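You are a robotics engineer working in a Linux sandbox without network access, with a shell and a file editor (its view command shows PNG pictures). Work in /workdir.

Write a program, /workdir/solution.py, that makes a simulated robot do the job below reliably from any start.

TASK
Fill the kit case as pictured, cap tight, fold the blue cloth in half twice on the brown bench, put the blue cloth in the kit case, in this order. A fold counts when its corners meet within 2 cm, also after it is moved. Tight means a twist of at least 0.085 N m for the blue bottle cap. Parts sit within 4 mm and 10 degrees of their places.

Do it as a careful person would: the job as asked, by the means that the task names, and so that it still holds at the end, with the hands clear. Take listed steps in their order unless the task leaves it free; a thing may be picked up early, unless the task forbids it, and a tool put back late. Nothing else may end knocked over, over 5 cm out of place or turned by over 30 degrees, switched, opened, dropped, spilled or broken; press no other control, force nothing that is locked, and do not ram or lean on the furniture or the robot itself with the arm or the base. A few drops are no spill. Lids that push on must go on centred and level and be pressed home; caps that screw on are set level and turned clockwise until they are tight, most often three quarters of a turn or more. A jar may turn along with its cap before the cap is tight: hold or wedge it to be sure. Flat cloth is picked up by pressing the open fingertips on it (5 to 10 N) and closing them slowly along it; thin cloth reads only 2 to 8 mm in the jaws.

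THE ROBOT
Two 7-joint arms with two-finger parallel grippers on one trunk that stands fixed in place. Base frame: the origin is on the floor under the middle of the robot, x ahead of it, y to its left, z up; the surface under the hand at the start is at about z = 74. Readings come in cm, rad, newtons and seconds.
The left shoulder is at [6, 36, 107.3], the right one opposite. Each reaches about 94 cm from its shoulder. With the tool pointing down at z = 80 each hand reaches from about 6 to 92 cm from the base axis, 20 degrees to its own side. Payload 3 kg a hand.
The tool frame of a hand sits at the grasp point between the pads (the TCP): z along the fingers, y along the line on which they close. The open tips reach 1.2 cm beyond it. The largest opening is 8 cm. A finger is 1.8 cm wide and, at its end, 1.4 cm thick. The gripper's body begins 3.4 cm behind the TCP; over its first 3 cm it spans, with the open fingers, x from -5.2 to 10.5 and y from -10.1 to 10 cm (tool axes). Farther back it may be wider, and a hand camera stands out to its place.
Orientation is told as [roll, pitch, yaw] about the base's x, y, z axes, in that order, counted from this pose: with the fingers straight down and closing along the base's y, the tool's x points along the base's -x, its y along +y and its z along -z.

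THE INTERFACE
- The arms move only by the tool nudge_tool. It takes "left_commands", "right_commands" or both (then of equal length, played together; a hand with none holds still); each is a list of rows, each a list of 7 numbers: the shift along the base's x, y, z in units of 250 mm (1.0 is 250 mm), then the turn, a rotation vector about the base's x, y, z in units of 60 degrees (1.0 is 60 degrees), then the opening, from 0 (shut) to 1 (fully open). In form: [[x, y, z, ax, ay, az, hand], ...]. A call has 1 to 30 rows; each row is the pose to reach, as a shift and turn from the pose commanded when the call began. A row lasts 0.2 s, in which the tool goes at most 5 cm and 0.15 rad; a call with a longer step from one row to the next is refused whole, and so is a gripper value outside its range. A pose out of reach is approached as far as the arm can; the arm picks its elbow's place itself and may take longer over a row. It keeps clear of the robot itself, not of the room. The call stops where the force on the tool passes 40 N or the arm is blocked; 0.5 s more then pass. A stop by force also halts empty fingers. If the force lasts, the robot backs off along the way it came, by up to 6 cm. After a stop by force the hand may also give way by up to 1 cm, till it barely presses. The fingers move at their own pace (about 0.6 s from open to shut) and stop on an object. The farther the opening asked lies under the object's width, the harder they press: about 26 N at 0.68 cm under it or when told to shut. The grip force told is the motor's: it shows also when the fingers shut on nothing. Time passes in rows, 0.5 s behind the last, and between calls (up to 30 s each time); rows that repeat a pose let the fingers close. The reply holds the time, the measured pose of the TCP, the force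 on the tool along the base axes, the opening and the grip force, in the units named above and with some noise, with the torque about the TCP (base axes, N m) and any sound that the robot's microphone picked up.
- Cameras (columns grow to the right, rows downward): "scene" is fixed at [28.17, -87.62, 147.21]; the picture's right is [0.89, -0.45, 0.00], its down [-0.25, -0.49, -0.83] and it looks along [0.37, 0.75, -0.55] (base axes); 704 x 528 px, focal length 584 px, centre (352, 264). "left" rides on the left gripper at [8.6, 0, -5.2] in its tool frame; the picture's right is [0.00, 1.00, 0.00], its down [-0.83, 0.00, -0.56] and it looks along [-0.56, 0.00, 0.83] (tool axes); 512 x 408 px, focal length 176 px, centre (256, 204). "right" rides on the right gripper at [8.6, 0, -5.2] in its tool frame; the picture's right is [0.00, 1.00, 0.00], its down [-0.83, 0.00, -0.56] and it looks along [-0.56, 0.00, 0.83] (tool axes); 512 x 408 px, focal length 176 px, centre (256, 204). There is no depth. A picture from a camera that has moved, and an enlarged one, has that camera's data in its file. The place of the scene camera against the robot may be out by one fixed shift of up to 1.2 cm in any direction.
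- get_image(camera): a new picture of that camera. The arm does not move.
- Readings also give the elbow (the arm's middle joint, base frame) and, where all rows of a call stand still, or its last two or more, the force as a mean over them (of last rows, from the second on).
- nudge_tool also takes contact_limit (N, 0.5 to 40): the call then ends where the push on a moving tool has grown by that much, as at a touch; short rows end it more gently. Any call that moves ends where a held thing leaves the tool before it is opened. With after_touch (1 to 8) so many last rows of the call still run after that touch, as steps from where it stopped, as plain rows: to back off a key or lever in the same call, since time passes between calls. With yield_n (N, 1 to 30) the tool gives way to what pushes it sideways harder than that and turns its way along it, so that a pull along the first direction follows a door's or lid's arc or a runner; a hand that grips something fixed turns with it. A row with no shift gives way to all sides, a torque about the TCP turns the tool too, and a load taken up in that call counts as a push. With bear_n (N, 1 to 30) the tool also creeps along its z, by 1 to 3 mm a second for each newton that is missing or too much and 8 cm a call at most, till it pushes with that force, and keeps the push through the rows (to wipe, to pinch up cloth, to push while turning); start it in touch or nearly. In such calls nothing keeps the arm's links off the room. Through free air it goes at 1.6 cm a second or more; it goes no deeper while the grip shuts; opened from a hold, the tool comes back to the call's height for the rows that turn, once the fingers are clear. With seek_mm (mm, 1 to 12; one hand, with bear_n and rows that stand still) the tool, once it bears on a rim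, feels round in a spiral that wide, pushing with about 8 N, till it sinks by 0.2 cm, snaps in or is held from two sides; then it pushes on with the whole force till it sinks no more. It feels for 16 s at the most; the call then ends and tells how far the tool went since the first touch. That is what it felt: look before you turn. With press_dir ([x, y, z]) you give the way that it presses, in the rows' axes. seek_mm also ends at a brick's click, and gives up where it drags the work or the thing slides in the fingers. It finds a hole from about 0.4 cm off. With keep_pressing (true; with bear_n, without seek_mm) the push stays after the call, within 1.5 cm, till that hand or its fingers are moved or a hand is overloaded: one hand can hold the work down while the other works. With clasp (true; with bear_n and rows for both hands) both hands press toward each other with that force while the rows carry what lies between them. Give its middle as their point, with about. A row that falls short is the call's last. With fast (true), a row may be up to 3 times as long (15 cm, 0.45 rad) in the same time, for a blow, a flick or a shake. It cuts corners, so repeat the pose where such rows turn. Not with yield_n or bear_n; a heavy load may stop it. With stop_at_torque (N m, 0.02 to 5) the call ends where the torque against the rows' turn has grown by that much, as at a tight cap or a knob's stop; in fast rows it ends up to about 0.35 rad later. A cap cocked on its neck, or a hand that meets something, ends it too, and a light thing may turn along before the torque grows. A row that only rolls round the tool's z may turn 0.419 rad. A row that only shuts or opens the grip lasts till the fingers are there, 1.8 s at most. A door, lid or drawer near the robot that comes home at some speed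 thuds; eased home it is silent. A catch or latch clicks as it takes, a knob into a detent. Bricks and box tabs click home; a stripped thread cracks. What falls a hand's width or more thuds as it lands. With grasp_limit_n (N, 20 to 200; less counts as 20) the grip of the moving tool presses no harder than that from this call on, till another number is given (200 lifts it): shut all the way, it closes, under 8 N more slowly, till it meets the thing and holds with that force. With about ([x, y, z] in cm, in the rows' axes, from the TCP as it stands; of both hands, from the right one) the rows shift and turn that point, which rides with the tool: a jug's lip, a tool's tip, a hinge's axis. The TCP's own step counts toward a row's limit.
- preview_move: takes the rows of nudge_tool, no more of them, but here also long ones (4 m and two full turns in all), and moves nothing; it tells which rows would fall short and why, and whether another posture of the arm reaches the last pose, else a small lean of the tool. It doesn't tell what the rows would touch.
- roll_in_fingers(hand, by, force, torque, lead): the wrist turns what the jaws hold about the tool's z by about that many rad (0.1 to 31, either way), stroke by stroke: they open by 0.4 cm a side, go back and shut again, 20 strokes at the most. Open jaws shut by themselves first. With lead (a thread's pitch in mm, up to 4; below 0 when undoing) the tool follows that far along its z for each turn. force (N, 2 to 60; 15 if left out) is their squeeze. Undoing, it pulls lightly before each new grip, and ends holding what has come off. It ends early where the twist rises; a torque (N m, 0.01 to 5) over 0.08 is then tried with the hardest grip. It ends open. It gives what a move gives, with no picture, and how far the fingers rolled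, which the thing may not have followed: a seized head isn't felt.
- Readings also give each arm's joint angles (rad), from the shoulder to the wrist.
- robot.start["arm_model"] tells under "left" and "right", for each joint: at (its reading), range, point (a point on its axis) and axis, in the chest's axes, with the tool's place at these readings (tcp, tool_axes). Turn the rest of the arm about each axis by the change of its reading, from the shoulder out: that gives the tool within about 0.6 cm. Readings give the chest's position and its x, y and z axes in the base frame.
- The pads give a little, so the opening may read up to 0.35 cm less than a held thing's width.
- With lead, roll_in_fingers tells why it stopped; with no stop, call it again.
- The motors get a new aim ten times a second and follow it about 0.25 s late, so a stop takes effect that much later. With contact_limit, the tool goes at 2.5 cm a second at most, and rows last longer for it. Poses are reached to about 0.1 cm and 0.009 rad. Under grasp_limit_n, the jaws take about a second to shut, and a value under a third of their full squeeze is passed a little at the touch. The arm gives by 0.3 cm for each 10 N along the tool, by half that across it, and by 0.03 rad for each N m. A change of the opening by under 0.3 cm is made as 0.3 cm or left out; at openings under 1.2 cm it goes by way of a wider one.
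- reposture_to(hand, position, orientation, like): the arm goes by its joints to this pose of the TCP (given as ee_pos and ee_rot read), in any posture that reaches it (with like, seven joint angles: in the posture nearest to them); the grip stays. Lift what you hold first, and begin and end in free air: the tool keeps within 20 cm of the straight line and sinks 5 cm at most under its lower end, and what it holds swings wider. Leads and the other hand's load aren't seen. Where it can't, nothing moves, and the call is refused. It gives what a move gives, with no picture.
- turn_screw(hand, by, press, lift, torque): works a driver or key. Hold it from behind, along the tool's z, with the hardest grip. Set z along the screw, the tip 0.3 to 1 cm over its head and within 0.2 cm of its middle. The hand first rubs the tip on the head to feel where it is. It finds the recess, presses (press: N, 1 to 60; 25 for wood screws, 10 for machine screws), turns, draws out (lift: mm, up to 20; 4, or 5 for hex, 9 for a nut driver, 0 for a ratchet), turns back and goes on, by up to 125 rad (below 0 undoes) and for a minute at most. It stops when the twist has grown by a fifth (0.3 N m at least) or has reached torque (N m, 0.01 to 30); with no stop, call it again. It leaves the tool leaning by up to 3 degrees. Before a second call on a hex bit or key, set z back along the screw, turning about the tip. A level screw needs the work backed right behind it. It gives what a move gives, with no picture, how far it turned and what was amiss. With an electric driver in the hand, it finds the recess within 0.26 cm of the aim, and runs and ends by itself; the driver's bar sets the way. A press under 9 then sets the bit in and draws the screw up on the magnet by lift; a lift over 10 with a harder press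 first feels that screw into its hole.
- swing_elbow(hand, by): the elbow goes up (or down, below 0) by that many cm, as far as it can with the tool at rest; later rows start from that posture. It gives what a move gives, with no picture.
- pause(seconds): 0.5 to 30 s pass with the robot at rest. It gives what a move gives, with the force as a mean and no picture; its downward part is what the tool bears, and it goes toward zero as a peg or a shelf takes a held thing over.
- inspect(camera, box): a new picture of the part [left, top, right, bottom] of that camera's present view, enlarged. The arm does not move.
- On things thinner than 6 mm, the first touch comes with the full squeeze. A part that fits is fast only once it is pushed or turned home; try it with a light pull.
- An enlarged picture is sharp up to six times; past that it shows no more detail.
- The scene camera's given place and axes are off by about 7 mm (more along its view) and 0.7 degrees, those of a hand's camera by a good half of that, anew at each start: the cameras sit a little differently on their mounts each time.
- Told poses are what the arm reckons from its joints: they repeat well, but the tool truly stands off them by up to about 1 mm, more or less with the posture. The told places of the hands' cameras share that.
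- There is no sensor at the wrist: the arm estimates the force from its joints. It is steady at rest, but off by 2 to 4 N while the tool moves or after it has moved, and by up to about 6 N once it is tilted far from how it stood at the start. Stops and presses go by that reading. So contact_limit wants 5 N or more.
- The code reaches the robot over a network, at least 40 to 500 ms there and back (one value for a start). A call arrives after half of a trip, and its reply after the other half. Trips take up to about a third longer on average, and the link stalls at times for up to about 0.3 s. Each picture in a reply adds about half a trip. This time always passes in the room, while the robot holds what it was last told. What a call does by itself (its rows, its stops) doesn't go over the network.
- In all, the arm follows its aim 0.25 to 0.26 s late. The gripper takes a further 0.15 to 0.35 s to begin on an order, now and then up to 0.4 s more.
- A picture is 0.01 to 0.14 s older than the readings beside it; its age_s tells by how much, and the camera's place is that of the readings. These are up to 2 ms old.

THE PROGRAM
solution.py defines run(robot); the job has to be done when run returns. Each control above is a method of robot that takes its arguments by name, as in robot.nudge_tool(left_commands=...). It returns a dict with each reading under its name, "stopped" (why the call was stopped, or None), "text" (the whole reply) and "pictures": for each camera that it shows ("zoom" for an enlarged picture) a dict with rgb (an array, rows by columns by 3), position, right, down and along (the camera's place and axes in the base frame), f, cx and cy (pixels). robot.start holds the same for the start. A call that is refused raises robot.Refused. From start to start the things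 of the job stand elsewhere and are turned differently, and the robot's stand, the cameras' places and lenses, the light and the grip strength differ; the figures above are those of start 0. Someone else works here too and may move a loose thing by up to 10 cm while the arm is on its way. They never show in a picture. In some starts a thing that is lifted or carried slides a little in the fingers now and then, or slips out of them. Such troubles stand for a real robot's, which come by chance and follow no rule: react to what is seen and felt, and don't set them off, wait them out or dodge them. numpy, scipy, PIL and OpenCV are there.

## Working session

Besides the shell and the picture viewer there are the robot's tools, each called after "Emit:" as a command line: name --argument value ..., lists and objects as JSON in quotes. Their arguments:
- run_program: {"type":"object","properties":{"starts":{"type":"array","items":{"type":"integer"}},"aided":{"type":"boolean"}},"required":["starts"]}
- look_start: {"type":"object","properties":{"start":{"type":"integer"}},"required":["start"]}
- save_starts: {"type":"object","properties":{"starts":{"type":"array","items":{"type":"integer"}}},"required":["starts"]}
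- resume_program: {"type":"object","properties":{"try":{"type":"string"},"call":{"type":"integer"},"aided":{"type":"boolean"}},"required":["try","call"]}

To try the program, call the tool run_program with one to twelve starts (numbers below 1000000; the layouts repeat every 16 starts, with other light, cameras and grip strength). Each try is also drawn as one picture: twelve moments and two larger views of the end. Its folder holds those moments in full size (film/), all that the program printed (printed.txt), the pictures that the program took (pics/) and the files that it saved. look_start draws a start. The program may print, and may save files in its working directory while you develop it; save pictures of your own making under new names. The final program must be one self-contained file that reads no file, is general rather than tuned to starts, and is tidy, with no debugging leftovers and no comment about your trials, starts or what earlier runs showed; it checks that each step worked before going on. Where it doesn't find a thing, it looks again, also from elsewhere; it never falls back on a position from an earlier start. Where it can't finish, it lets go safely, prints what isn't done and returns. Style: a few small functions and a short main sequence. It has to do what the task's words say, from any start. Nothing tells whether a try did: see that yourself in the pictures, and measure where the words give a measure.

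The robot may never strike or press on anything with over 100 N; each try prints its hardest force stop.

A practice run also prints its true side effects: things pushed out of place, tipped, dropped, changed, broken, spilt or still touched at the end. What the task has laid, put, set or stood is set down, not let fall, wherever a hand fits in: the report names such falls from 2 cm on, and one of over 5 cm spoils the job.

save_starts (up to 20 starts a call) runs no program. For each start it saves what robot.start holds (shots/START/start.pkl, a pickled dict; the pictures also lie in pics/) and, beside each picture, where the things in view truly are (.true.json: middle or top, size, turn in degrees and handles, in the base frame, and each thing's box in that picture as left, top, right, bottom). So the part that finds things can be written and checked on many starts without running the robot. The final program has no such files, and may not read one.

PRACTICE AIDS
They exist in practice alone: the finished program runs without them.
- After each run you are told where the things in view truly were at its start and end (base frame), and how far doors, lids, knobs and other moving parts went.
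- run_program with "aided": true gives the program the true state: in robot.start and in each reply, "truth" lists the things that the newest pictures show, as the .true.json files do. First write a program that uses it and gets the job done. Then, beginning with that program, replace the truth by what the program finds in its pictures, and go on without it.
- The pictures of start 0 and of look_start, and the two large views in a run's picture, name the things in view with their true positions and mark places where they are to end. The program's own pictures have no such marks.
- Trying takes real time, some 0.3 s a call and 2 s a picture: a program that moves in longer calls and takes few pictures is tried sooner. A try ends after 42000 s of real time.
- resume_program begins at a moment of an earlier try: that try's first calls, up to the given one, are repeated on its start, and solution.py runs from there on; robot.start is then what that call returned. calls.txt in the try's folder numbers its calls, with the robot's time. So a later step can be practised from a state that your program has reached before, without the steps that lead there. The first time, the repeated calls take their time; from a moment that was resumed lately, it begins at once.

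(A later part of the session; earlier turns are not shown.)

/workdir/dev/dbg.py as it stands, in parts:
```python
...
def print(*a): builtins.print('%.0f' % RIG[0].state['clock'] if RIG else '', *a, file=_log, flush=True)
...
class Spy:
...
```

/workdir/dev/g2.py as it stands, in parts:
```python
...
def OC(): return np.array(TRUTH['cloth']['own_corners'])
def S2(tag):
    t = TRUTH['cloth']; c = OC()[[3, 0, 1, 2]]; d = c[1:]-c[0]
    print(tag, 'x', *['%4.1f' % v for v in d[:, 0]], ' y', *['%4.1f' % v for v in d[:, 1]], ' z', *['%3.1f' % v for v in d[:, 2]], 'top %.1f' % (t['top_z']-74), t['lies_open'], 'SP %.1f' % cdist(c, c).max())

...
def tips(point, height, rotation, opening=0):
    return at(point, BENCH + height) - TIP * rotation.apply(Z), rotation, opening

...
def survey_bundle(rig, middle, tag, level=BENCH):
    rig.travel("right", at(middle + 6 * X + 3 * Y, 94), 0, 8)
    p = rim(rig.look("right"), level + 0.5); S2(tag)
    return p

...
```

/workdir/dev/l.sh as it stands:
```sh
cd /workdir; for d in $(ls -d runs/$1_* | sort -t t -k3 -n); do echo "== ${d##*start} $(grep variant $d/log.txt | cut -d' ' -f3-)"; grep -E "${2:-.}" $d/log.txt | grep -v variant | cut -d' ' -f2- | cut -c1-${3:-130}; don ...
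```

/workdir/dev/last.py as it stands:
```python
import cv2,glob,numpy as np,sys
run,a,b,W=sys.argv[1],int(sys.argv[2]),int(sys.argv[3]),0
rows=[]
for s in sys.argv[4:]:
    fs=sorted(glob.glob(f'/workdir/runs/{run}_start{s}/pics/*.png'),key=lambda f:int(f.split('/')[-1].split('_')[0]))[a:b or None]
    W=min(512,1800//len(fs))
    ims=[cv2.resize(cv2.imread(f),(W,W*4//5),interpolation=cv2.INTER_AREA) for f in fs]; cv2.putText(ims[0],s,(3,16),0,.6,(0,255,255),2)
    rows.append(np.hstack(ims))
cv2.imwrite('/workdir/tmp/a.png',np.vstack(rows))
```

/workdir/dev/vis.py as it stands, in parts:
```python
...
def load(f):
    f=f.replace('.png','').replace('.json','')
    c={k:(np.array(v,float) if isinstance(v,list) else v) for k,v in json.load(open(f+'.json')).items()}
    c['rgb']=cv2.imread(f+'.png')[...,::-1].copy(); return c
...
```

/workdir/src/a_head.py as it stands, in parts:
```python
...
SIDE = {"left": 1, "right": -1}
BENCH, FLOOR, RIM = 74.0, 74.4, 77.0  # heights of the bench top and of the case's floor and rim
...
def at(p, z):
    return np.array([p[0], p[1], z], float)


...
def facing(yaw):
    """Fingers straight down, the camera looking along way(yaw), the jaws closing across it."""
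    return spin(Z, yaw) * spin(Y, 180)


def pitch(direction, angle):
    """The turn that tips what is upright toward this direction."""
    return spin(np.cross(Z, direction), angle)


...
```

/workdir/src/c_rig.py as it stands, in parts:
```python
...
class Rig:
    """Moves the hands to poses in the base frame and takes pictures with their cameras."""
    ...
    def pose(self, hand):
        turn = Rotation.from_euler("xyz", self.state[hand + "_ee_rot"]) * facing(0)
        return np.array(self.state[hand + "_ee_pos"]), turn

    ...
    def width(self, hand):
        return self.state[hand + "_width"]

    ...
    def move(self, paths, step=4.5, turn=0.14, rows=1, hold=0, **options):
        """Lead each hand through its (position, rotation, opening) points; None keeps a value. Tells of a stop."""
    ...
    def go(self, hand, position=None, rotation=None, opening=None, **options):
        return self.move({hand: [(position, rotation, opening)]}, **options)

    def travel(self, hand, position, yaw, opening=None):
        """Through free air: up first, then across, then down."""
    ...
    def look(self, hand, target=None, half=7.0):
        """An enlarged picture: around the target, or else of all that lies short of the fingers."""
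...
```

View /workdir/start0/pics/000_scene.png

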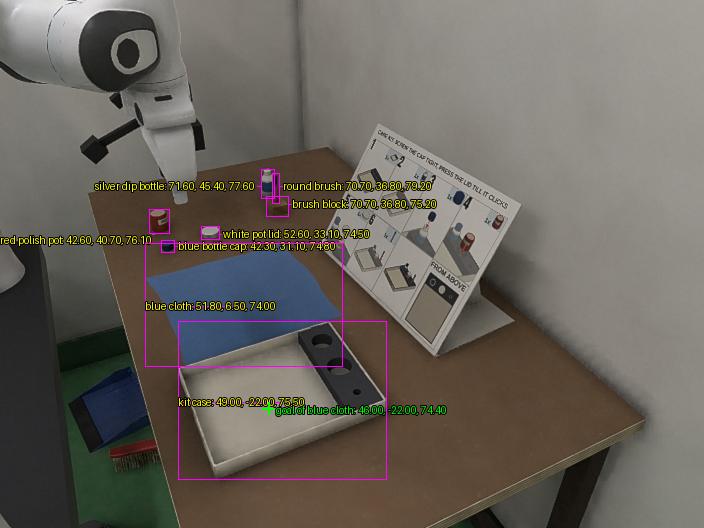

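```bash
cd /workdir; sh dev/l.sh 038 . 150; sh dev/l.sh 037 'fold2|pat|case|grip|shut' 150; ls runs/038_start16; cat runs/038_start16/calls.txt | tail -60 | awk '{printf "%s | ", $0}'
```

```text
== 0 {'skew': -1, 'side': 0.1} {} (4.7, 3.5)
flat err [0.13 0.17 0.25 0.33]
  shut 0.22 0.22 75.29 75.35
  low corners [ 2.33 14.64] [  2.05 -15.78] err [0.05 0.04] [-0.03 -0.07]
f1err [-0.8 -0.8  0. ] [0.8 0.1 0.1] 75.9
  shut 0.36 75.38
fold2 x -1.0  0.3 -0.6  y -0.5  0.6 -0.5  z 0.1 1.0 1.0 top 4.1 0.26 SP 1.9
  pat x -1.0  0.2 -0.6  y -0.5  0.6 -0.5  z 0.0 0.7 0.8 top 4.1 0.26 SP 1.8
  shut 0.41 75.44
  grip x -1.2 -0.2 -2.2  y -1.0  0.5 -1.3  z 0.4 0.6 2.2 top 3.7 0.24 SP 3.4
case  x -1.5 -1.1 -1.7  y -0.4  1.0  0.7  z 0.0 0.0 0.7 top 4.3 0.24 SP 2.0
  pat x -1.3 -1.0 -1.5  y -0.4  1.0  0.6  z 0.0 0.0 0.3 top 4.3 0.24 SP 1.6
0 inner edge height 0.07 [-0.5, 1.3, 1.6]
3 inner edge height 0.14 [-0.2, 1.4, 2.5]
6 inner edge height 0.25 [0.1, -0.3, 1.4]
10 inner edge height 0.30 [1.6, -0.2, 0.3]
15 inner edge height 0.46 [-0.2, -1.1, 1.9]
22 inner edge height 0.61 [0.7, -1.6, 2.5]
30 inner edge height 0.78 [0.4, -2.7, 2.3]
-6 inner edge height 0.21 [-0.8, 2.0, 1.8]
-15 inner edge height 0.43 [-1.0, 2.3, 0.3]
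0 inner edge height 0.06 [0.9, 1.8, 1.6]
== 16 {'skew': -1, 'side': 0.1} {} (4.7, 5.5)
flat err [0.08 0.21 0.12 0.32]
  shut 0.21 0.21 75.31 75.28
  low corners [ 2.84 15.11] [  2.1  -15.31] err [-0.04  0.05] [-0.17 -0.08]
f1err [ 0.2 -0.2  0.3] [0.5 0.9 0.1] 75.6
  shut 0.38 75.32
fold2 x -0.1  0.3  0.1  y  0.2  0.0 -0.5  z 0.0 0.7 0.8 top 2.8 0.27 SP 1.1
  pat x -0.2  0.2  0.1  y  0.2  0.0 -0.5  z 0.1 0.6 0.6 top 2.8 0.27 SP 0.9
  shut 1.08 75.35
  grip x -0.6  0.2 -0.4  y  0.7 -0.8 -0.7  z 1.0 3.5 3.4 top 4.3 0.24 SP 3.6
case  x -0.7  3.3  1.9  y  0.3  3.8  3.3  z 0.0 0.0 0.0 top 3.3 0.29 SP 5.3
  pat x -0.7  3.3  1.9  y  0.3  3.8  3.3  z 0.0 0.0 0.0 top 3.4 0.29 SP 5.3
== 32 {'skew': -1, 'side': 0.1} {} (4.7, 7.5)
flat err [0.15 0.1  0.2  0.2 ]
  shut 0.19 0.04 75.33 75.35
== 48 {'skew': -1, 'side': 0.1} {} (6.7, 3.5)
flat err [0.16 0.06 0.1  0.21]
  shut 0.22 0.22 75.35 75.29
  low corners [ 2.47 14.93] [  2.21 -15.48] err [-0.02  0.01] [-0.08 -0.09]
f1err [-1.  -0.4  0.1] [0.2 0.5 0.2] 75.9
  shut 0.42 75.37
fold2 x -1.2 -0.8 -0.8  y -0.2 -0.2 -0.7  z 0.0 0.9 0.9 top 2.6 0.26 SP 1.4
  pat x -1.2 -1.0 -0.8  y -0.2 -0.1 -0.8  z 0.0 0.7 0.7 top 2.6 0.26 SP 1.3
  shut 0.64 75.41
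  grip x -1.0 -0.7 -1.2  y -0.4  0.9 -0.5  z 0.3 1.5 4.3 top 4.7 0.22 SP 4.5
case  x -2.0 -2.1 -2.4  y  0.8  0.4  0.2  z 0.0 0.2 1.1 top 4.8 0.24 SP 2.6
  pat x -2.8 -3.1 -3.1  y  0.3 -0.2 -0.9  z 0.0 0.1 0.2 top 3.7 0.25 SP 3.2
== 64 {'skew': -1, 'side': 0.1} {} (6.7, 5.5)
search #32 brush [1.09 0.35]
flat err [0.16 0.19 0.14 0.03]
  shut 0.22 0.22 75.28 75.34
  low corners [ 2.65 14.77] [  2.48 -15.62] err [-0.1   0.12] [-0.18  0.02]
f1err [-0.5 -0.4  0. ] [0.8 0.5 0.2] 75.8
  shut 0.65 75.42
fold2 x -0.6  4.3 -3.8  y -0.2  0.4 -17.8  z 0.0 1.7 0.0 top 4.2 0.35 SP 20.0
  pat x -0.7  4.3 -3.8  y -0.2  0.4 -17.8  z 0.0 1.7 0.0 top 4.2 0.35 SP 20.0
  shut 0.5 75.47
  grip x -0.2  4.7 -3.2  y  0.9 -1.5 -16.7  z 0.0 1.9 0.0 top 4.9 0.33 SP 17.9
case  x -2.0  2.7 -5.3  y  4.6  3.8 -3.2  z -0.1 2.5 3.4 top 4.6 0.29 SP 10.7
  pat x -2.0  2.7 -5.3  y  4.6  3.8 -3.2  z -0.1 2.5 3.4 top 4.6 0.29 SP 10.7
== 80 {'skew': -1, 'side': 0.1} {} (6.7, 7.5)
flat err [0.06 0.14 0.15 0.2 ]
  shut 0.21 0.21 75.30 75.34
  low corners [ 2.23 14.96] [  2.18 -15.48] err [-0.11  0.11] [-0.17 -0.13]
f1err [-2.1 -0.6  0.1] [-0.4  0.2  0. ] 75.8
  shut 0.38 75.38
fold2 x -2.2 -1.9 -1.2  y -0.6 -0.5 -1.0  z 0.0 1.6 1.0 top 2.9 0.26 SP 2.5
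  pat x -2.2 -2.1 -1.3  y -0.7 -0.3 -1.0  z 0.0 1.0 0.6 top 2.9 0.27 SP 2.3
  shut 0.7 75.45
  grip x -1.8 -1.6 -1.6  y  1.2  1.8  1.2  z 1.3 2.3 2.8 top 3.2 0.22 SP 3.4
case  x -2.1 -2.5 -2.5  y  0.6  0.8 -0.5  z 0.0 0.5 0.6 top 2.4 0.26 SP 2.7
  pat x -2.2 -2.5 -2.6  y  0.5  0.7 -0.6  z 0.0 0.5 0.6 top 2.5 0.26 SP 2.7
== 100 {'skew': -1, 'side': 0.1} {} (4.7, 3.5)
flat err [0.08 0.15 0.08 0.12]
  shut 0.22 0.23 75.30 75.32
  low corners [ 2.69 14.84] [  2.56 -15.56] err [-0.05  0.07] [-0.08 -0.03]
f1err [-0.7 -0.4  0. ] [0.5 0.3 0.1] 75.9
  shut 0.38 75.38
fold2 x -1.0 -0.3 -0.4  y -0.2 -0.2 -0.9  z 0.0 0.9 0.9 top 3.0 0.27 SP 1.3
  pat x -1.1 -0.4 -0.4  y -0.2 -0.2 -0.9  z 0.0 0.7 0.8 top 3.0 0.27 SP 1.3
  shut 0.42 75.46
  grip x -0.7 -0.5 -0.5  y -1.2 -0.9 -0.8  z 1.1 2.8 3.1 top 3.4 0.24 SP 3.2
case  x  2.0  3.0  2.8  y  4.4  5.8  5.3  z 0.3 0.4 0.6 top 5.8 0.21 SP 6.5
  pat x  2.0  3.0  2.8  y  4.8  6.2  5.8  z 0.1 0.1 0.3 top 5.9 0.21 SP 6.9
== 116 {'skew': -1, 'side': 0.1} {} (4.7, 5.5)
search #32 brush [-2.27  0.19]
flat err [0.3  0.08 0.05 0.44]
  shut 0.22 0.22 75.27 75.34
  low corners [ 2.84 15.33] [  2.36 -15.12] err [-0.07  0.03] [ 0.26 -0.11]
f1err [-0.2 -0.9  0.4] [1.4 0.1 0.2] 75.8
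  shut 0.2 75.42
fold2 x -0.4  4.2 -5.6  y -0.7 -0.4 -16.7  z 0.2 2.8 0.0 top 3.8 0.35 SP 19.2
  pat x -0.6  4.5 -5.6  y -0.7 -1.8 -16.7  z 0.0 2.6 0.0 top 3.8 0.35 SP 18.2
  shut 0.22 75.47
  grip x  0.4  4.1 -5.4  y -1.9 -2.7 -13.8  z 1.9 3.7 0.0 top 4.0 0.3 SP 15.1
case  x -3.8  0.1  0.2  y 10.3 10.3 -1.2  z 0.2 3.5 -0.1 top 6.1 0.24 SP 12.2
  pat x -3.8  0.0  0.2  y 10.3 10.3 -1.2  z 0.2 2.8 -0.1 top 6.1 0.24 SP 12.2
== 132 {'skew': -1, 'side': 0.1} {} (4.7, 7.5)
search #32 brush [-2.23 -0.2 ]
flat err [0.02 0.07 0.09 0.17]
  shut 0.23 0.23 75.34 75.29
  low corners [ 2.55 14.85] [  2.14 -15.58] err [-0.03 -0.03] [-0.14 -0.17]
f1err [-1.2 -0.5  0. ] [0.4 0.3 0.2] 76.0
  shut 0.42 75.38
fold2 x -1.5 -0.9 -1.0  y -0.4 -0.4 -0.9  z 0.0 1.0 1.2 top 2.7 0.27 SP 1.8
  pat x -1.5 -1.0 -1.1  y -0.4 -0.3 -0.8  z 0.0 0.7 0.7 top 2.7 0.27 SP 1.6
  shut 0.27 75.45
  grip x -0.9 -0.3 -1.3  y  0.8  0.8 -0.1  z 0.0 1.2 2.6 top 3.7 0.25 SP 2.9
case  x -1.7 -1.7 -2.0  y  8.4  8.3  7.9  z 0.1 0.5 0.6 top 4.2 0.27 SP 8.6
  pat x -1.7 -1.8 -2.0  y  8.4  8.3  7.8  z 0.1 0.5 0.7 top 4.1 0.27 SP 8.6
== 148 {'skew': -1, 'side': 0.1} {} (6.7, 3.5)
search #32 brush [-2.41  0.21]
flat err [0.1  0.07 0.04 0.28]
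STOP #40 stopped in row 4 (left hand): the force on the tool passed its limit at 47 N (the readings are from after the stop); the commanded
  shut 0.24 0.24 75.31 75.32
  low corners [ 2.45 14.9 ] [  1.94 -15.46] err [-0.12  0.04] [-0.23 -0.03]
f1err [-0.9 -0.7  0. ] [1.  0.1 0.1] 75.9
  shut 0.38 75.40
fold2 x -1.2  0.1 -0.5  y -0.6  0.0 -1.0  z 0.0 1.0 1.0 top 4.3 0.27 SP 1.7
  pat x -1.2  0.1 -0.5  y -0.6  0.0 -1.0  z 0.0 0.7 0.9 top 4.3 0.27 SP 1.6
  shut 0.41 75.45
  grip x -0.9  0.1 -0.7  y  0.1  0.2  1.3  z 2.1 1.2 3.8 top 4.4 0.22 SP 4.1
case  x -3.3 -1.6 -2.2  y -2.4 -1.4 -0.3  z 1.1 0.2 1.4 top 3.7 0.24 SP 4.2
  pat x -3.6 -1.9 -2.3  y -2.6 -0.7 -0.5  z 0.5 0.0 0.2 top 3.8 0.24 SP 4.5
== 164 {'skew': -1, 'side': 0.1} {} (6.7, 5.5)
search #32 brush [-1.93 -0.03]
flat err [0.17 0.22 0.17 0.21]
  shut 0.23 0.2 75.28 75.31
  low corners [ 4.13 15.2 ] [  2.66 -15.11] err [-0.05  0.19] [-0.22 -0.01]
f1err [-1.  -0.7  0. ] [ 0.6 -0.2  0.1] 75.8
  shut 0.35 75.36
fold2 x -1.6 -0.3 -0.8  y -0.4  0.3 -0.9  z 0.0 0.9 1.0 top 3.0 0.27 SP 1.7
  pat x -1.7 -0.4 -0.8  y -0.4  0.3 -0.9  z 0.0 0.6 0.8 top 3.0 0.27 SP 1.7
  shut 0.97 75.42
  grip x -2.2 -0.1 -2.2  y  0.1 -1.9 -2.6  z 0.9 2.6 3.5 top 4.9 0.23 SP 4.9
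case  x -1.5 -0.1 -1.0  y  0.2  0.7  0.3  z 0.0 0.8 0.8 top 3.2 0.26 SP 1.7
  pat x -1.6 -0.4 -1.0  y  0.1  0.7  0.2  z 0.0 0.5 0.6 top 3.0 0.26 SP 1.6
== 180 {'skew': -1, 'side': 0.1} {} (6.7, 7.5)
flat err [0.03 0.11 0.06 0.06]
  shut 0.22 0.18 75.31 75.31
  low corners [ 2.72 14.97] [  2.33 -15.44] err [-0.09  0.13] [-0.19 -0.08]
f1err [-1.4 -0.5  0.1] [0.2 0.  0.2] 75.9
  shut 0.18 75.40
fold2 x -1.9  2.0 -3.0  y -0.5  1.0 -17.5  z 0.0 2.8 0.0 top 4.3 0.32 SP 19.4
  pat x -1.9  2.7 -3.0  y -0.5 -0.5 -17.5  z 0.0 2.7 0.0 top 4.3 0.32 SP 18.1
  shut 0.55 75.44
  grip x -1.7  2.0 -5.1  y  0.7 -3.5 -14.8  z -0.6 3.4 -0.6 top 4.4 0.28 SP 15.9
case  x -1.8  5.8  0.2  y -0.2 -0.8 -11.2  z 0.0 3.2 0.1 top 4.2 0.28 SP 12.2
  pat x -1.8  5.6  0.2  y -0.2 -0.6 -11.2  z 0.0 3.1 0.1 top 4.2 0.28 SP 12.3
== 0 {} {} ('end', 2, 8)
  shut 0.22 0.24 75.32 75.38
  shut 0.38 75.42
fold2 x -1.3 -1.0 -0.9  y -0.1  0.2 -0.4  z 0.0 1.2 1.3 top 2.6 0.26 SP 1.6
  pat x -1.3 -1.2 -1.0  y -0.1  0.2 -0.4  z 0.0 0.8 0.8 top 2.6 0.26 SP 1.5
  shut 0.62 75.54
  grip x -1.3 -0.9  0.4  y  0.0  0.5  0.2  z 0.0 0.8 0.2 top 4.0 0.17 SP 1.7
case  x -2.0 -2.0 -1.5  y  2.6  3.8  6.5  z 0.1 0.1 1.5 top 5.2 0.2 SP 6.8
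  pat x -2.0 -1.8 -1.8  y  2.3  4.9  7.1  z 0.1 0.1 0.1 top 5.1 0.22 SP 7.3
== 16 {} {} ('end', 2, 5, 6)
  shut 0.21 0.21 75.37 75.30
  shut 0.4 75.33
fold2 x -0.9 -0.3 -0.3  y -0.2 -0.4 -0.8  z 0.0 1.5 1.4 top 2.8 0.26 SP 1.6
  pat x -0.9 -0.5 -0.4  y -0.1 -0.3 -0.7  z 0.0 0.9 0.9 top 2.8 0.26 SP 1.2
  shut 0.94 75.43
  grip x -1.0 -0.8 -0.7  y  0.1 -2.4 -3.8  z 0.0 0.5 0.5 top 3.7 0.25 SP 3.9
case  x -0.4  2.9  4.2  y  0.5 -6.1  0.3  z 0.0 0.2 0.1 top 4.1 0.28 SP 7.4
  pat x -0.4  2.9  4.7  y  0.5 -6.2  0.8  z 0.0 0.2 0.1 top 4.2 0.28 SP 7.5
== 32 {} {} ('diag', 3.5, 8)
  shut 0.23 0.19 75.34 75.37
  shut 0.34 75.36
fold2 x -1.2  0.1 -0.8  y -0.7  0.0 -1.1  z 0.0 1.1 1.0 top 4.1 0.26 SP 1.8
  pat x -1.2 -0.1 -0.9  y -0.7  0.0 -1.1  z 0.0 0.7 0.8 top 4.2 0.26 SP 1.6
  shut 0.27 75.50
  grip x -1.1  2.5  2.1  y -0.8 -1.4 -3.1  z 0.0 0.3 0.1 top 4.0 0.22 SP 3.9
case  x -1.1  2.9  0.3  y -0.3  2.3  1.4  z 0.1 0.0 0.0 top 5.6 0.21 SP 4.8
  pat x -1.1  2.9  0.2  y -0.2  2.4  1.3  z 0.1 -0.1 0.0 top 5.6 0.21 SP 4.8
== 48 {} {} ('diag', 3.5, 5)
  shut 0.24 0.21 75.37 75.36
  shut 0.22 75.41
fold2 x -0.8  3.5 -2.4  y -0.2 -6.5 -18.8  z 0.1 2.2 0.0 top 4.3 0.32 SP 19.0
  pat x -0.9  3.5 -2.4  y -0.2 -6.5 -18.8  z 0.0 2.2 0.0 top 4.3 0.32 SP 19.0
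  shut 0.61 75.58
  grip x -0.7  4.1 -2.0  y -0.1 -7.9 -18.2  z 0.1 0.1 0.0 top 3.4 0.32 SP 18.3
case  x -7.9 -5.7 -3.1  y -14.0 -14.8 -19.8  z -0.8 -0.1 -0.8 top 5.5 0.31 SP 20.1
  pat x -7.8 -5.6 -3.0  y -13.8 -14.6 -19.6  z -0.9 -0.2 -0.9 top 5.4 0.31 SP 19.8
== 68 {} {} ('end', 2, 8)
  shut 0.2 0.0 75.34 75.35
== 84 {} {} ('end', 2, 5, 6)
  shut 0.24 0.21 75.37 75.37
  shut 0.38 75.39
fold2 x -0.9 -0.4 -0.3  y  0.0 -0.1 -0.6  z 0.0 1.4 1.5 top 2.6 0.26 SP 1.7
  pat x -0.9 -0.7 -0.4  y  0.0  0.1 -0.5  z 0.0 0.9 0.9 top 2.6 0.26 SP 1.1
  shut 1.11 75.50
  grip x -1.0 -0.7  0.3  y  0.0 -1.8 -3.4  z 0.0 0.4 1.1 top 3.7 0.24 SP 3.8
case  x -0.8  3.8  1.6  y  0.6  0.5  0.3  z 0.0 0.6 0.2 top 4.2 0.25 SP 4.6
  pat x -0.8  3.7  1.0  y  0.6  0.6  0.2  z 0.0 0.4 0.3 top 3.7 0.25 SP 4.5
== 100 {} {} ('diag', 3.5, 8)
  shut 0.23 0.23 75.36 75.36
  shut 0.45 75.38
fold2 x -0.8 -0.1 -0.5  y -0.3 -0.3 -0.8  z 0.1 0.9 0.9 top 3.4 0.26 SP 1.3
  pat x -0.8 -0.2 -0.6  y -0.3 -0.3 -0.8  z 0.1 0.6 0.7 top 3.4 0.26 SP 1.2
  shut 0.27 75.52
  grip x -0.8  1.1  1.7  y -0.5 -1.7 -3.0  z 0.1 0.4 0.2 top 3.3 0.22 SP 3.5
case  x -0.5  1.0  1.5  y  0.6  6.0  5.7  z 0.0 0.5 0.4 top 4.9 0.23 SP 6.1
  pat x -0.5  0.9  1.4  y  0.6  6.1  5.6  z 0.0 0.4 0.3 top 4.9 0.23 SP 6.2
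== 116 {} {} ('diag', 3.5, 5)
  shut 0.22 0.22 75.35 75.39
  shut 0.47 75.42
fold2 x -0.7  0.5 -0.4  y -0.5 -0.9 -1.6  z 0.1 1.1 1.1 top 3.2 0.27 SP 2.0
  pat x -0.7  0.4 -0.4  y -0.6 -0.9 -1.6  z 0.1 0.8 0.7 top 3.2 0.27 SP 1.8
  shut 0.0 75.55
  grip x -0.6  1.0  2.0  y -0.4 -1.6 -3.9  z 0.1 0.7 0.1 top 3.3 0.26 SP 4.4
calls.txt
film
film.png
log.txt
pics
printed.txt
solution.py
21 37.3 s nudge_tool | 22 37.4 s inspect | 23 39.6 s nudge_tool | 24 39.7 s inspect | 25 43.2 s nudge_tool | 26 43.2 s inspect | 27 46.7 s nudge_tool | 28 46.8 s inspect | 29 50.2 s nudge_tool | 30 50.3 s inspect | 31 52.5 s nudge_tool | 32 52.6 s inspect | 33 55.4 s nudge_tool | 34 60.4 s nudge_tool | 35 60.5 s inspect | 36 63.9 s nudge_tool | 37 67.5 s nudge_tool | 38 69.6 s nudge_tool | 39 71.4 s nudge_tool | 40 74.8 s nudge_tool | 41 79.6 s nudge_tool | 42 84.5 s nudge_tool | 43 84.6 s inspect | 44 84.7 s inspect | 45 86.9 s nudge_tool | 46 88.8 s nudge_tool | 47 90.7 s nudge_tool | 48 90.8 s inspect | 49 90.9 s inspect | 50 94.5 s nudge_tool | 51 97.9 s nudge_tool | 52 97.9 s inspect | 53 100.0 s nudge_tool | 54 101.7 s nudge_tool | 55 105.6 s nudge_tool | 56 111.8 s nudge_tool | 57 113.5 s nudge_tool | 58 116.5 s nudge_tool | 59 118.1 s nudge_tool | 60 118.1 s inspect | 61 122.2 s nudge_tool | 62 125.2 s nudge_tool | 63 125.3 s inspect | 64 127.5 s nudge_tool | 65 127.5 s inspect | 66 129.3 s nudge_tool | 67 131.1 s nudge_tool | 68 134.7 s nudge_tool | 69 134.7 s inspect | 70 141.3 s nudge_tool | 71 144.7 s nudge_tool | 72 148.5 s nudge_tool | 73 148.5 s inspect | 74 150.0 s nudge_tool | 75 152.0 s nudge_tool | 76 153.7 s nudge_tool | 77 153.8 s inspect | 78 157.8 s nudge_tool | 79 160.4 s nudge_tool | 80 160.4 s inspect | 
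```

```bash
cd /workdir; python3 - <<'E'
import json,glob
f=sorted(glob.glob('shots/0/pics/*.true.json')+glob.glob('shots/0/*.true.json')+glob.glob('pics/*true.json'))
print(f[:3])
for t in json.load(open(f[0])):
    if 'cloth' in t['name']: print(t)
E
```

```text
['shots/0/pics/000_left.true.json', 'shots/0/pics/000_right.true.json', 'shots/0/pics/000_scene.true.json']Traceback (most recent call last):
  File "<stdin>", line 5, in <module>
TypeError: string indices must be integers, not 'str'
```

```bash
cd /workdir; python3 - <<'E'
import json,glob
d=json.load(open('shots/0/pics/000_scene.true.json'))
print(d.keys())
for k,v in d.items():
    if isinstance(v,list):
        for t in v:
            if 'cloth' in str(t): print(t)
    else: print(k,v)
E
python3 dev/last.py 038 -8 0 16 164 100
```

```text
dict_keys(['time_s', 'things'])
time_s 0.0
{'name': 'blue cloth', 'centre': [51.8, 6.5, 74.0], 'corners': [[35.5, 21.6, 74.1], [36.8, -8.7, 74.1], [67.1, -8.0, 74.1], [65.9, 22.2, 74.1]], 'top_z': 74.1, 'own_corners': [[35.5, 21.6, 74.1], [36.8, -8.7, 74.1], [67.1, -8.0, 74.1], [65.9, 22.2, 74.1]], 'lies_open': 1.0, 'box': [145, 243, 342, 366]}
```

View /workdir/tmp/a.png

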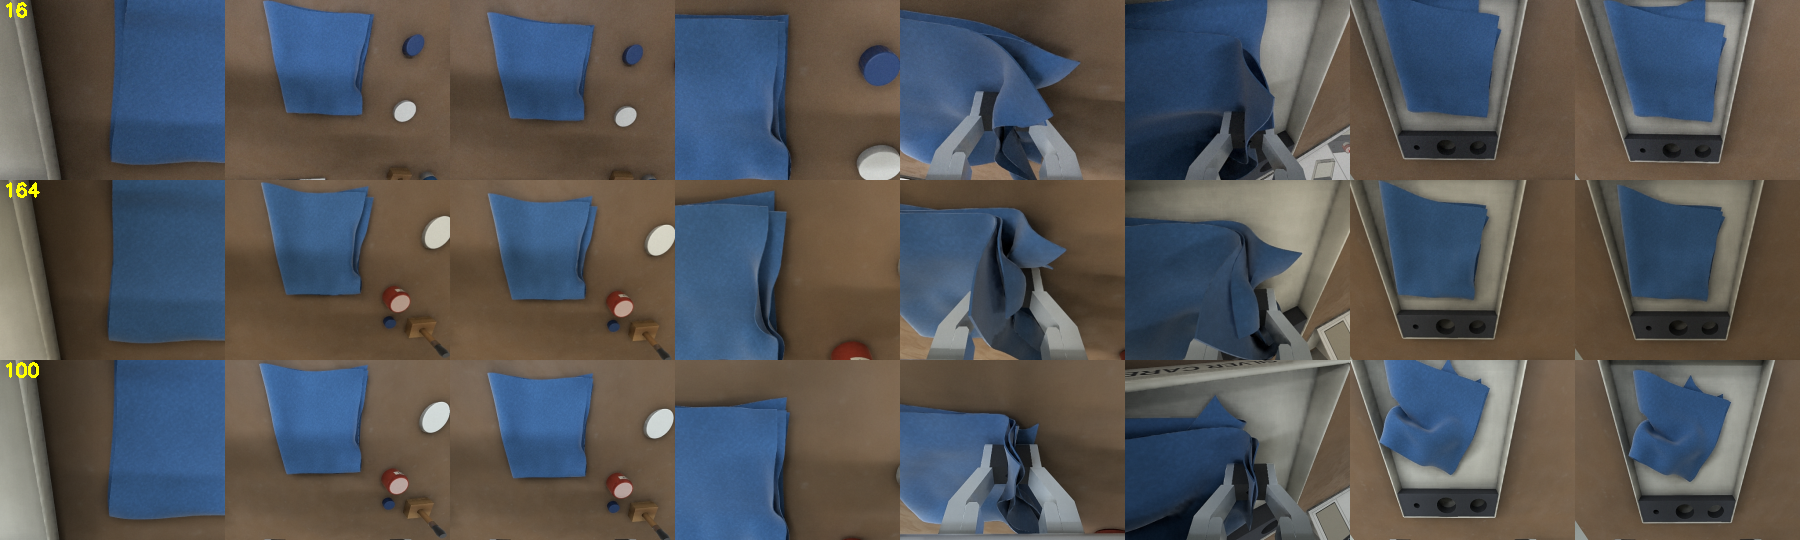

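```bash
cd /workdir; cat > dev/h0.py <<'E'

def _resume_init(s, robot):
    s.robot = Spy(robot); s.state = robot.start if 'left_ee_pos' in robot.start else s.robot.pause(seconds=0.5)
    s.aim = {hand: (*s.pose(hand), 8.0) for hand in SIDE}; s.sounds = ""
    s.mount = {hand: np.zeros(6) for hand in SIDE}; RIG.append(s)
    s.grey = {hand: np.median(s.robot.get_image(camera=hand)["pictures"][hand]["rgb"][-20:-4, 150:360], (0, 1)) for hand in SIDE}
Rig.__init__ = _resume_init
def feel(rig, h, d):
    p, R = rig.pose(h); s = rig.state
    return 'w %.2f z %.2f tilt %.1f F %.1f Fd %.1f M %.2f' % (rig.width(h), p[2], np.degrees(R.apply(Z) @ d), s[h+'_contact_force'][2], s[h+'_contact_force'] @ d, s[h+'_moment'] @ np.cross(Z, d))
def jaws(rig, h, half=5): rig.look(h, rig.pose(h)[0] + 0.3 * rig.pose(h)[1].apply(Z), half)
E
cat > dev/h1.py <<'E'

def run(robot):
    rig = Rig(robot); h = 'right'; S2('start')
    c = OC(); k = np.array(TRUTH['cloth']['corners']); case = np.array([49., -22, 74])
    O, s, tilt, depth = 6.5, 7.5, 2.7, 0.25
    d = -Y; R0 = facing(0); edge = at((c[:, 0].mean() + s, c[:, 1].max()), 74)
    a = edge + (O / 2 - 0.6) * d; R = pitch(d, -tilt) * R0
    rig.travel(h, at(a, 86), 0, O)
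    rig.move({h: [(at(a, 76 + k), R, O) for k in (6, 4, 3, 2, 1)]}, hold=2); print(feel(rig, h, d))
    for z in (75.7, 75.5, 75.35, 75.2):
        rig.go(h, at(a, z), R, O, step=0.2, hold=2); print(z, feel(rig, h, d))
    jaws(rig, h); low = 75.2
    for w in (5.5, 4.5, 3.5, 2.5, 1.5, 0):
        rig.go(h, at(a + d * (O - w) / 2, low), R, w, rows=3, hold=3); print(feel(rig, h, d)); jaws(rig, h); S2('   ')
    a = a + d * O / 2; L = 15.2 + 0.6 - O; H = 3.2; lean = 25
    home = case - 3 * X; d1 = -d; end = home + d1 * (7.6 - L + 1)
    rig.move({h: [tips(a, 3, R0), tips(a + d * L / 3, L + 6, R0), tips(end + d1 * (L - 1), L + 6, R0)]}, step=1.5); jaws(rig, h, 9); S2('hang')
    rig.move({h: [tips(end + d1 * (L - 1), L + 1.5, R0), tips(end + d1 * L * 0.5, max(0.85 * L, H + 1.5), pitch(d1, lean) * R0), tips(end, H + 0.4, pitch(d1, lean) * R0)]}, step=1.2)
    jaws(rig, h, 9); S2('down')
    rig.go(h, opening=2); jaws(rig, h, 9)
    rig.go(h, *tips(end - 2 * d1, H + 0.4, pitch(d1, lean) * R0, 6), rows=2, hold=2); jaws(rig, h, 9)
    rig.go(h, *tips(end - 3 * d1, 12, R0, 6), step=1.5)
    survey_bundle(rig, home, 'case ', FLOOR)
E
cat > dev/r.sh <<'E'
cd /workdir/src; cat a_head.py b_see.py c_rig.py d_kit.py z_main.py ../dev/dbg.py ../dev/g2.py ../dev/h0.py ../dev/$1.py > ../solution.py; python3 -m py_compile ../solution.py
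E
cat > dev/sh.py <<'E'
import cv2,glob,numpy as np,sys
d=sorted(glob.glob(f'/workdir/runs/{sys.argv[1].replace("_","_start")}*'))[0]; a=int(sys.argv[2]); b=int(sys.argv[3]); cols=int(sys.argv[4]); W=int(sys.argv[5]) if len(sys.argv)>5 else 400
fs=sorted(glob.glob(d+'/pics/*.png'),key=lambda f:int(f.split('/')[-1].split('_')[0]))[a:b or None]
ims=[cv2.resize(cv2.imread(f),(W,W*4//5),interpolation=cv2.INTER_AREA) for f in fs]
while len(ims)%cols: ims.append(ims[0]*0)
cv2.imwrite('/workdir/tmp/a.png',np.vstack([np.hstack(ims[i:i+cols]) for i in range(0,len(ims),cols)]))
E
sed -i "s/^VAR = .*/import re; VAR = int((re.findall(r'start(\\\\d+)', os.getcwd()) or [0])[-1])\/\/16/" dev/dbg.py; grep VAR dev/dbg.py; sh dev/r.sh h1
```

```text
import re; VAR = int((re.findall(r'start(\d+)', os.getcwd()) or [0])[-1])//16
```

Emit:
resume_program --try "038_start16" --call 63 --aided true

```text
start 16: the program ran to its end; ended at 164 s after 33 calls; force stops 0; side effects: none; picture: runs/041_start16/film.png
truly, at the start (base frame, cm): silver dip bottle middle [71.6, 45.4, 77.6], turned 162.0 degrees; red polish pot middle [42.6, 40.7, 76.1], turned 57.0 degrees; round brush middle [70.7, 36.8, 79.2], turned 89.0 degrees; blue bottle cap middle [42.3, 31.1, 74.8], turned 29.0 degrees; white pot lid middle [52.6, 33.1, 74.5], turned 79.0 degrees; blue cloth middle [51.8, 6.5, 74.0], its own corners [[35.5, 21.6, 74.1], [36.8, -8.7, 74.1], [67.1, -8.0, 74.1], [65.9, 22.2, 74.1]], 100% lying open; brown bench top [64.0, 8.0, 74.0], turned -90.0 degrees; kit case top [46.0, -22.0, 74.4], turned -90.0 degrees; care kit leaflet middle [84.4, -3.9, 87.3], turned -85.0 degrees; kit case middle [49.0, -22.0, 75.5], turned -90.0 degrees; brush block middle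 [70.7, 36.8, 75.2], turned -91.0 degrees
truly, at the end (base frame, cm): silver dip bottle middle [71.6, 45.4, 77.6], turned 162.0 degrees; red polish pot middle [42.6, 40.7, 76.1], turned 57.0 degrees; blue bottle cap middle [42.3, 31.1, 74.8], turned 29.0 degrees; white pot lid middle [52.6, 33.1, 74.5], turned 79.0 degrees; blue cloth middle [45.6, -20.5, 75.2], its own corners [[38.0, -16.5, 74.5], [46.9, -25.3, 75.5], [39.3, -19.6, 74.6], [46.2, -14.3, 76.0]], 25% lying open; brown bench top [64.0, 8.0, 74.0], turned -90.0 degrees; kit case top [46.0, -22.0, 74.4], turned -90.0 degrees; kit case middle [49.0, -22.0, 75.5], turned -90.0 degrees; care kit leaflet middle [84.4, -3.9, 87.3], turned -85.0 degrees
```

```bash
cd /workdir; cat runs/041_start16/log.txt; ls runs/041_start16/pics | head -30 | tr '\n' ' '; python3 dev/sh.py 041_16 -12 0 4
```

```text
125 start x -0.2  0.2  0.1  y  0.2  0.0 -0.5  z 0.1 0.6 0.6 top 2.8 0.27 SP 0.9
129 w 6.50 z 77.02 tilt 2.7 F 1.6 Fd -0.6 M 0.16
131 75.7 w 6.50 z 75.71 tilt 2.7 F 1.9 Fd -0.6 M 0.16
133 75.5 w 6.50 z 75.50 tilt 2.7 F 1.4 Fd -0.6 M 0.13
134 75.35 w 6.50 z 75.40 tilt 2.7 F 1.8 Fd -0.7 M 0.14
135 75.2 w 6.47 z 75.34 tilt 2.5 F 5.0 Fd 0.6 M 0.24
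137 w 5.55 z 75.30 tilt 2.4 F 3.2 Fd -2.9 M 0.17
137     x -0.2  0.2  0.0  y  0.2  0.0 -0.4  z 0.1 0.5 0.6 top 2.8 0.27 SP 0.8
139 w 4.52 z 75.29 tilt 2.6 F 3.3 Fd -3.6 M -0.04
139     x -0.2  0.1 -0.2  y  0.3  0.0 -0.3  z 0.1 0.5 0.6 top 2.8 0.27 SP 0.8
141 w 3.52 z 75.29 tilt 2.7 F 3.7 Fd -3.7 M -0.26
141     x -0.2  0.0 -0.3  y  0.3  0.0 -0.2  z 0.1 0.5 0.6 top 2.9 0.26 SP 0.7
143 w 2.44 z 75.31 tilt 2.8 F 3.4 Fd -2.6 M -0.13
143     x -0.3 -0.3 -0.7  y  0.6  0.2  0.0  z 0.0 1.4 1.5 top 3.8 0.25 SP 1.7
144 w 1.57 z 75.34 tilt 2.9 F 3.8 Fd -3.5 M -0.18
144     x -0.6 -1.1 -1.4  y  0.4 -0.2 -0.3  z -0.2 1.1 1.1 top 4.4 0.24 SP 1.8
146 w 0.42 z 75.36 tilt 2.6 F 4.9 Fd -3.6 M -0.18
146     x -0.2 -1.3 -1.8  y  0.5 -0.2 -0.2  z -0.1 1.9 2.0 top 4.9 0.23 SP 2.7
154 hang x -7.7 -8.6 -9.8  y  2.0  1.5 -1.3  z 8.8 9.9 11.4 top 20.4 0.11 SP 15.1
158 down x -5.1 -5.8 -6.6  y -3.4 -3.2 -3.4  z -0.7 0.3 1.3 top 8.0 0.17 SP 7.5
164 case  x -8.2  0.7 -6.9  y -2.2 -11.0 -5.3  z -1.5 -0.5 -1.4 top 4.0 0.25 SP 12.6
083_zoom.json 083_zoom.png 084_left.json 084_left.png 085_right.json 085_right.png 093_zoom.json 093_zoom.png 095_zoom.json 095_zoom.png 097_zoom.json 097_zoom.png 100_zoom.json 100_zoom.png 102_zoom.json 102_zoom.png 104_zoom.json 104_zoom.png 106_zoom.json 106_zoom.png 110_zoom.json 110_zoom.png 112_zoom.json 112_zoom.png 114_zoom.json 114_zoom.png 116_zoom.json 116_zoom.png 120_zoom.json 120_zoom.png 
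```

View /workdir/tmp/a.png

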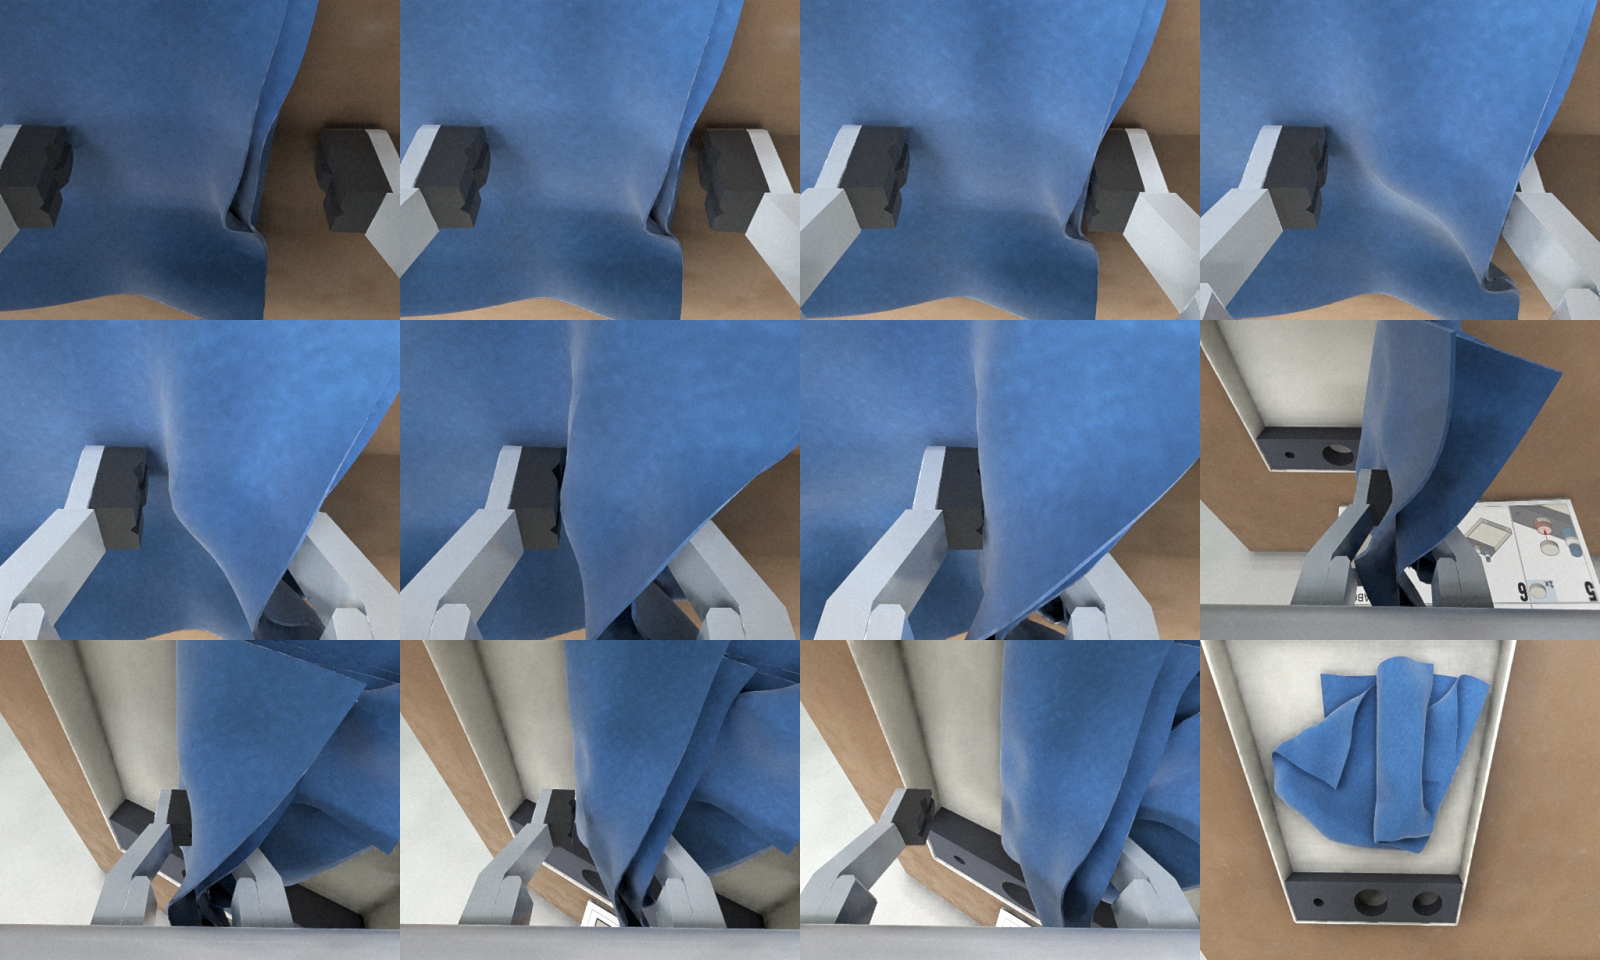

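```bash
cd /workdir; grep -l "crease\|vertex\|'M'" runs/*/log.txt runs/*/printed.txt 2>/dev/null | while read f; do echo "== $f"; grep -E "variant|fold2|grip|case |shut|pat" $f | tail -5 | cut -c1-140; grep variant $f; done | head -150
```

```text
== runs/010_start0/log.txt
variant 5 5 7 4.5
shut 38.1 r [42.01, 6.52, 75.45] F[-1.4, 0.8, 5.0] w0.19 g22.1  
shut 58.9 r [34.35, 6.23, 75.46] F[1.6, -0.3, 4.5] w0.22 g8.2  
variant 5 5 7 4.5
== runs/010_start16/log.txt
variant 7 5 7 6
shut 39.8 r [42.87, 6.39, 75.31] F[-0.6, -0.1, 4.8] w0.24 g24.8  
shut 58.7 r [42.72, 1.98, 75.43] F[0.9, -2.9, 3.0] w0.73 g4.0  
variant 7 5 7 6
== runs/010_start32/log.txt
variant 5 9 7 4.5
shut 37.6 r [42.33, 6.44, 75.37] F[-1.7, 0.2, 8.7] w0.19 g38.4  
shut 58.6 r [35.14, 6.15, 75.43] F[-0.1, -0.5, 4.8] w0.15 g38.8  
variant 5 9 7 4.5
== runs/010_start48/log.txt
variant 7 9 7 6
shut 45.0 r [42.73, 6.44, 75.5] F[1.5, -0.4, 9.1] w0.67 g9.4  
shut 66.4 r [42.43, 1.43, 75.48] F[0.0, -3.5, 2.9] w0.42 g22.1  
variant 7 9 7 6
== runs/010_start64/log.txt
variant 5 7 5 4.5
shut 35.7 r [41.56, 6.68, 75.38] F[0.1, 0.2, 7.4] w0.22 g28.7  
shut 54.5 r [43.54, 1.49, 75.52] F[0.2, -2.3, 5.1] w0.32 g7.5  
variant 5 7 5 4.5
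== runs/010_start80/log.txt
variant 7 7 5 6
shut 43.5 r [40.56, 6.76, 75.4] F[-1.5, -0.1, 6.8] w0.38 g4.5  
shut 64.5 r [42.86, 0.65, 75.48] F[0.5, -2.2, 5.1] w0.51 g5.8  
variant 7 7 5 6
== runs/026_start112/log.txt
  shut 0.24 0.44
  shut 0.38
fold2 x  1.9 -0.2 -0.2  y -1.2 -0.8 -1.3  z 0.0 0.3 0.8 top 2.9 0.27 SP 2.2
  grip x  1.6 -0.4 -0.3  y -0.4 -0.3 -1.1  z 0.2 0.2 1.0 top 3.7 0.21 SP 2.2
case  x  6.8  4.8  5.2  y  2.4  2.4  2.6  z 0.0 0.1 0.2 top 6.3 0.21 SP 7.2
variant ((5, 6), ('vertex', 3))
== runs/026_start128/log.txt
  shut 0.2 0.43
  shut 0.53
fold2 x  1.8 -0.4 -0.5  y -1.0 -0.6 -1.4  z 0.0 0.4 0.9 top 3.0 0.27 SP 2.5
  grip x  1.3  0.5  1.4  y  0.4 -0.4 -1.1  z 0.0 1.7 1.2 top 4.0 0.22 SP 2.1
case  x  2.2  2.9  6.1  y  2.0  1.5  1.5  z 0.1 0.1 0.1 top 4.1 0.21 SP 6.3
variant ((5, 6), ('M', 3))
== runs/026_start16/log.txt
  shut 0.21 0.21
  shut 0.48
fold2 x  1.6  0.1 -0.5  y -0.8 -0.1 -0.9  z 0.0 0.4 1.3 top 3.4 0.26 SP 2.5
  grip x  1.6  0.1 -0.5  y -0.8 -0.1 -0.9  z 0.0 0.4 1.3 top 3.4 0.26 SP 2.5
case  x  1.6  0.1 -0.4  y -0.8 -0.2 -0.9  z 0.0 0.4 1.2 top 3.4 0.26 SP 2.3
variant ((4.5, 3.5), ('vertex', 3))
== runs/026_start176/log.txt
  shut 0.5
fold2 x  2.1 -0.2 -0.4  y -1.0 -0.3 -1.0  z 0.0 0.3 1.2 top 3.6 0.28 SP 2.8
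  shut 0.45
  grip x  2.2 -0.3  0.1  y -0.8 -0.1 -2.2  z 0.0 0.3 1.1 top 4.3 0.22 SP 2.8
case  x  2.3  0.1  0.8  y -1.6 -1.2 -3.5  z 0.0 0.2 1.0 top 4.4 0.25 SP 3.7
variant ((5, 6), ('crease', 8, 7.5))
== runs/026_start32/log.txt
  shut 0.19 0.23
  shut 0.34
fold2 x  1.6  0.0 -0.3  y -0.9 -0.4 -1.7  z 0.0 0.3 1.3 top 2.8 0.28 SP 2.4
  grip x  1.6  1.3  1.6  y -0.1 -0.2 -1.5  z 0.0 0.3 0.9 top 4.6 0.22 SP 2.4
case  x  1.5  2.8  5.7  y -0.9 -1.3 -3.1  z 0.0 0.0 0.2 top 4.3 0.2 SP 6.5
variant ((4.5, 3.5), ('M', 3))
== runs/026_start80/log.txt
  shut 0.27
fold2 x  1.8 -0.2 -2.9  y -0.9 -0.2 -2.3  z 0.4 0.4 2.9 top 3.0 0.26 SP 5.5
  shut 0.78
  grip x  1.9  0.2 -2.4  y -0.8  0.2 -2.3  z 0.2 0.3 2.8 top 3.1 0.22 SP 5.2
case  x  2.0  0.7 -1.3  y -0.5 -0.1 -2.3  z 0.0 0.3 2.3 top 3.6 0.24 SP 4.4
variant ((4.5, 3.5), ('crease', 8, 7.5))
```

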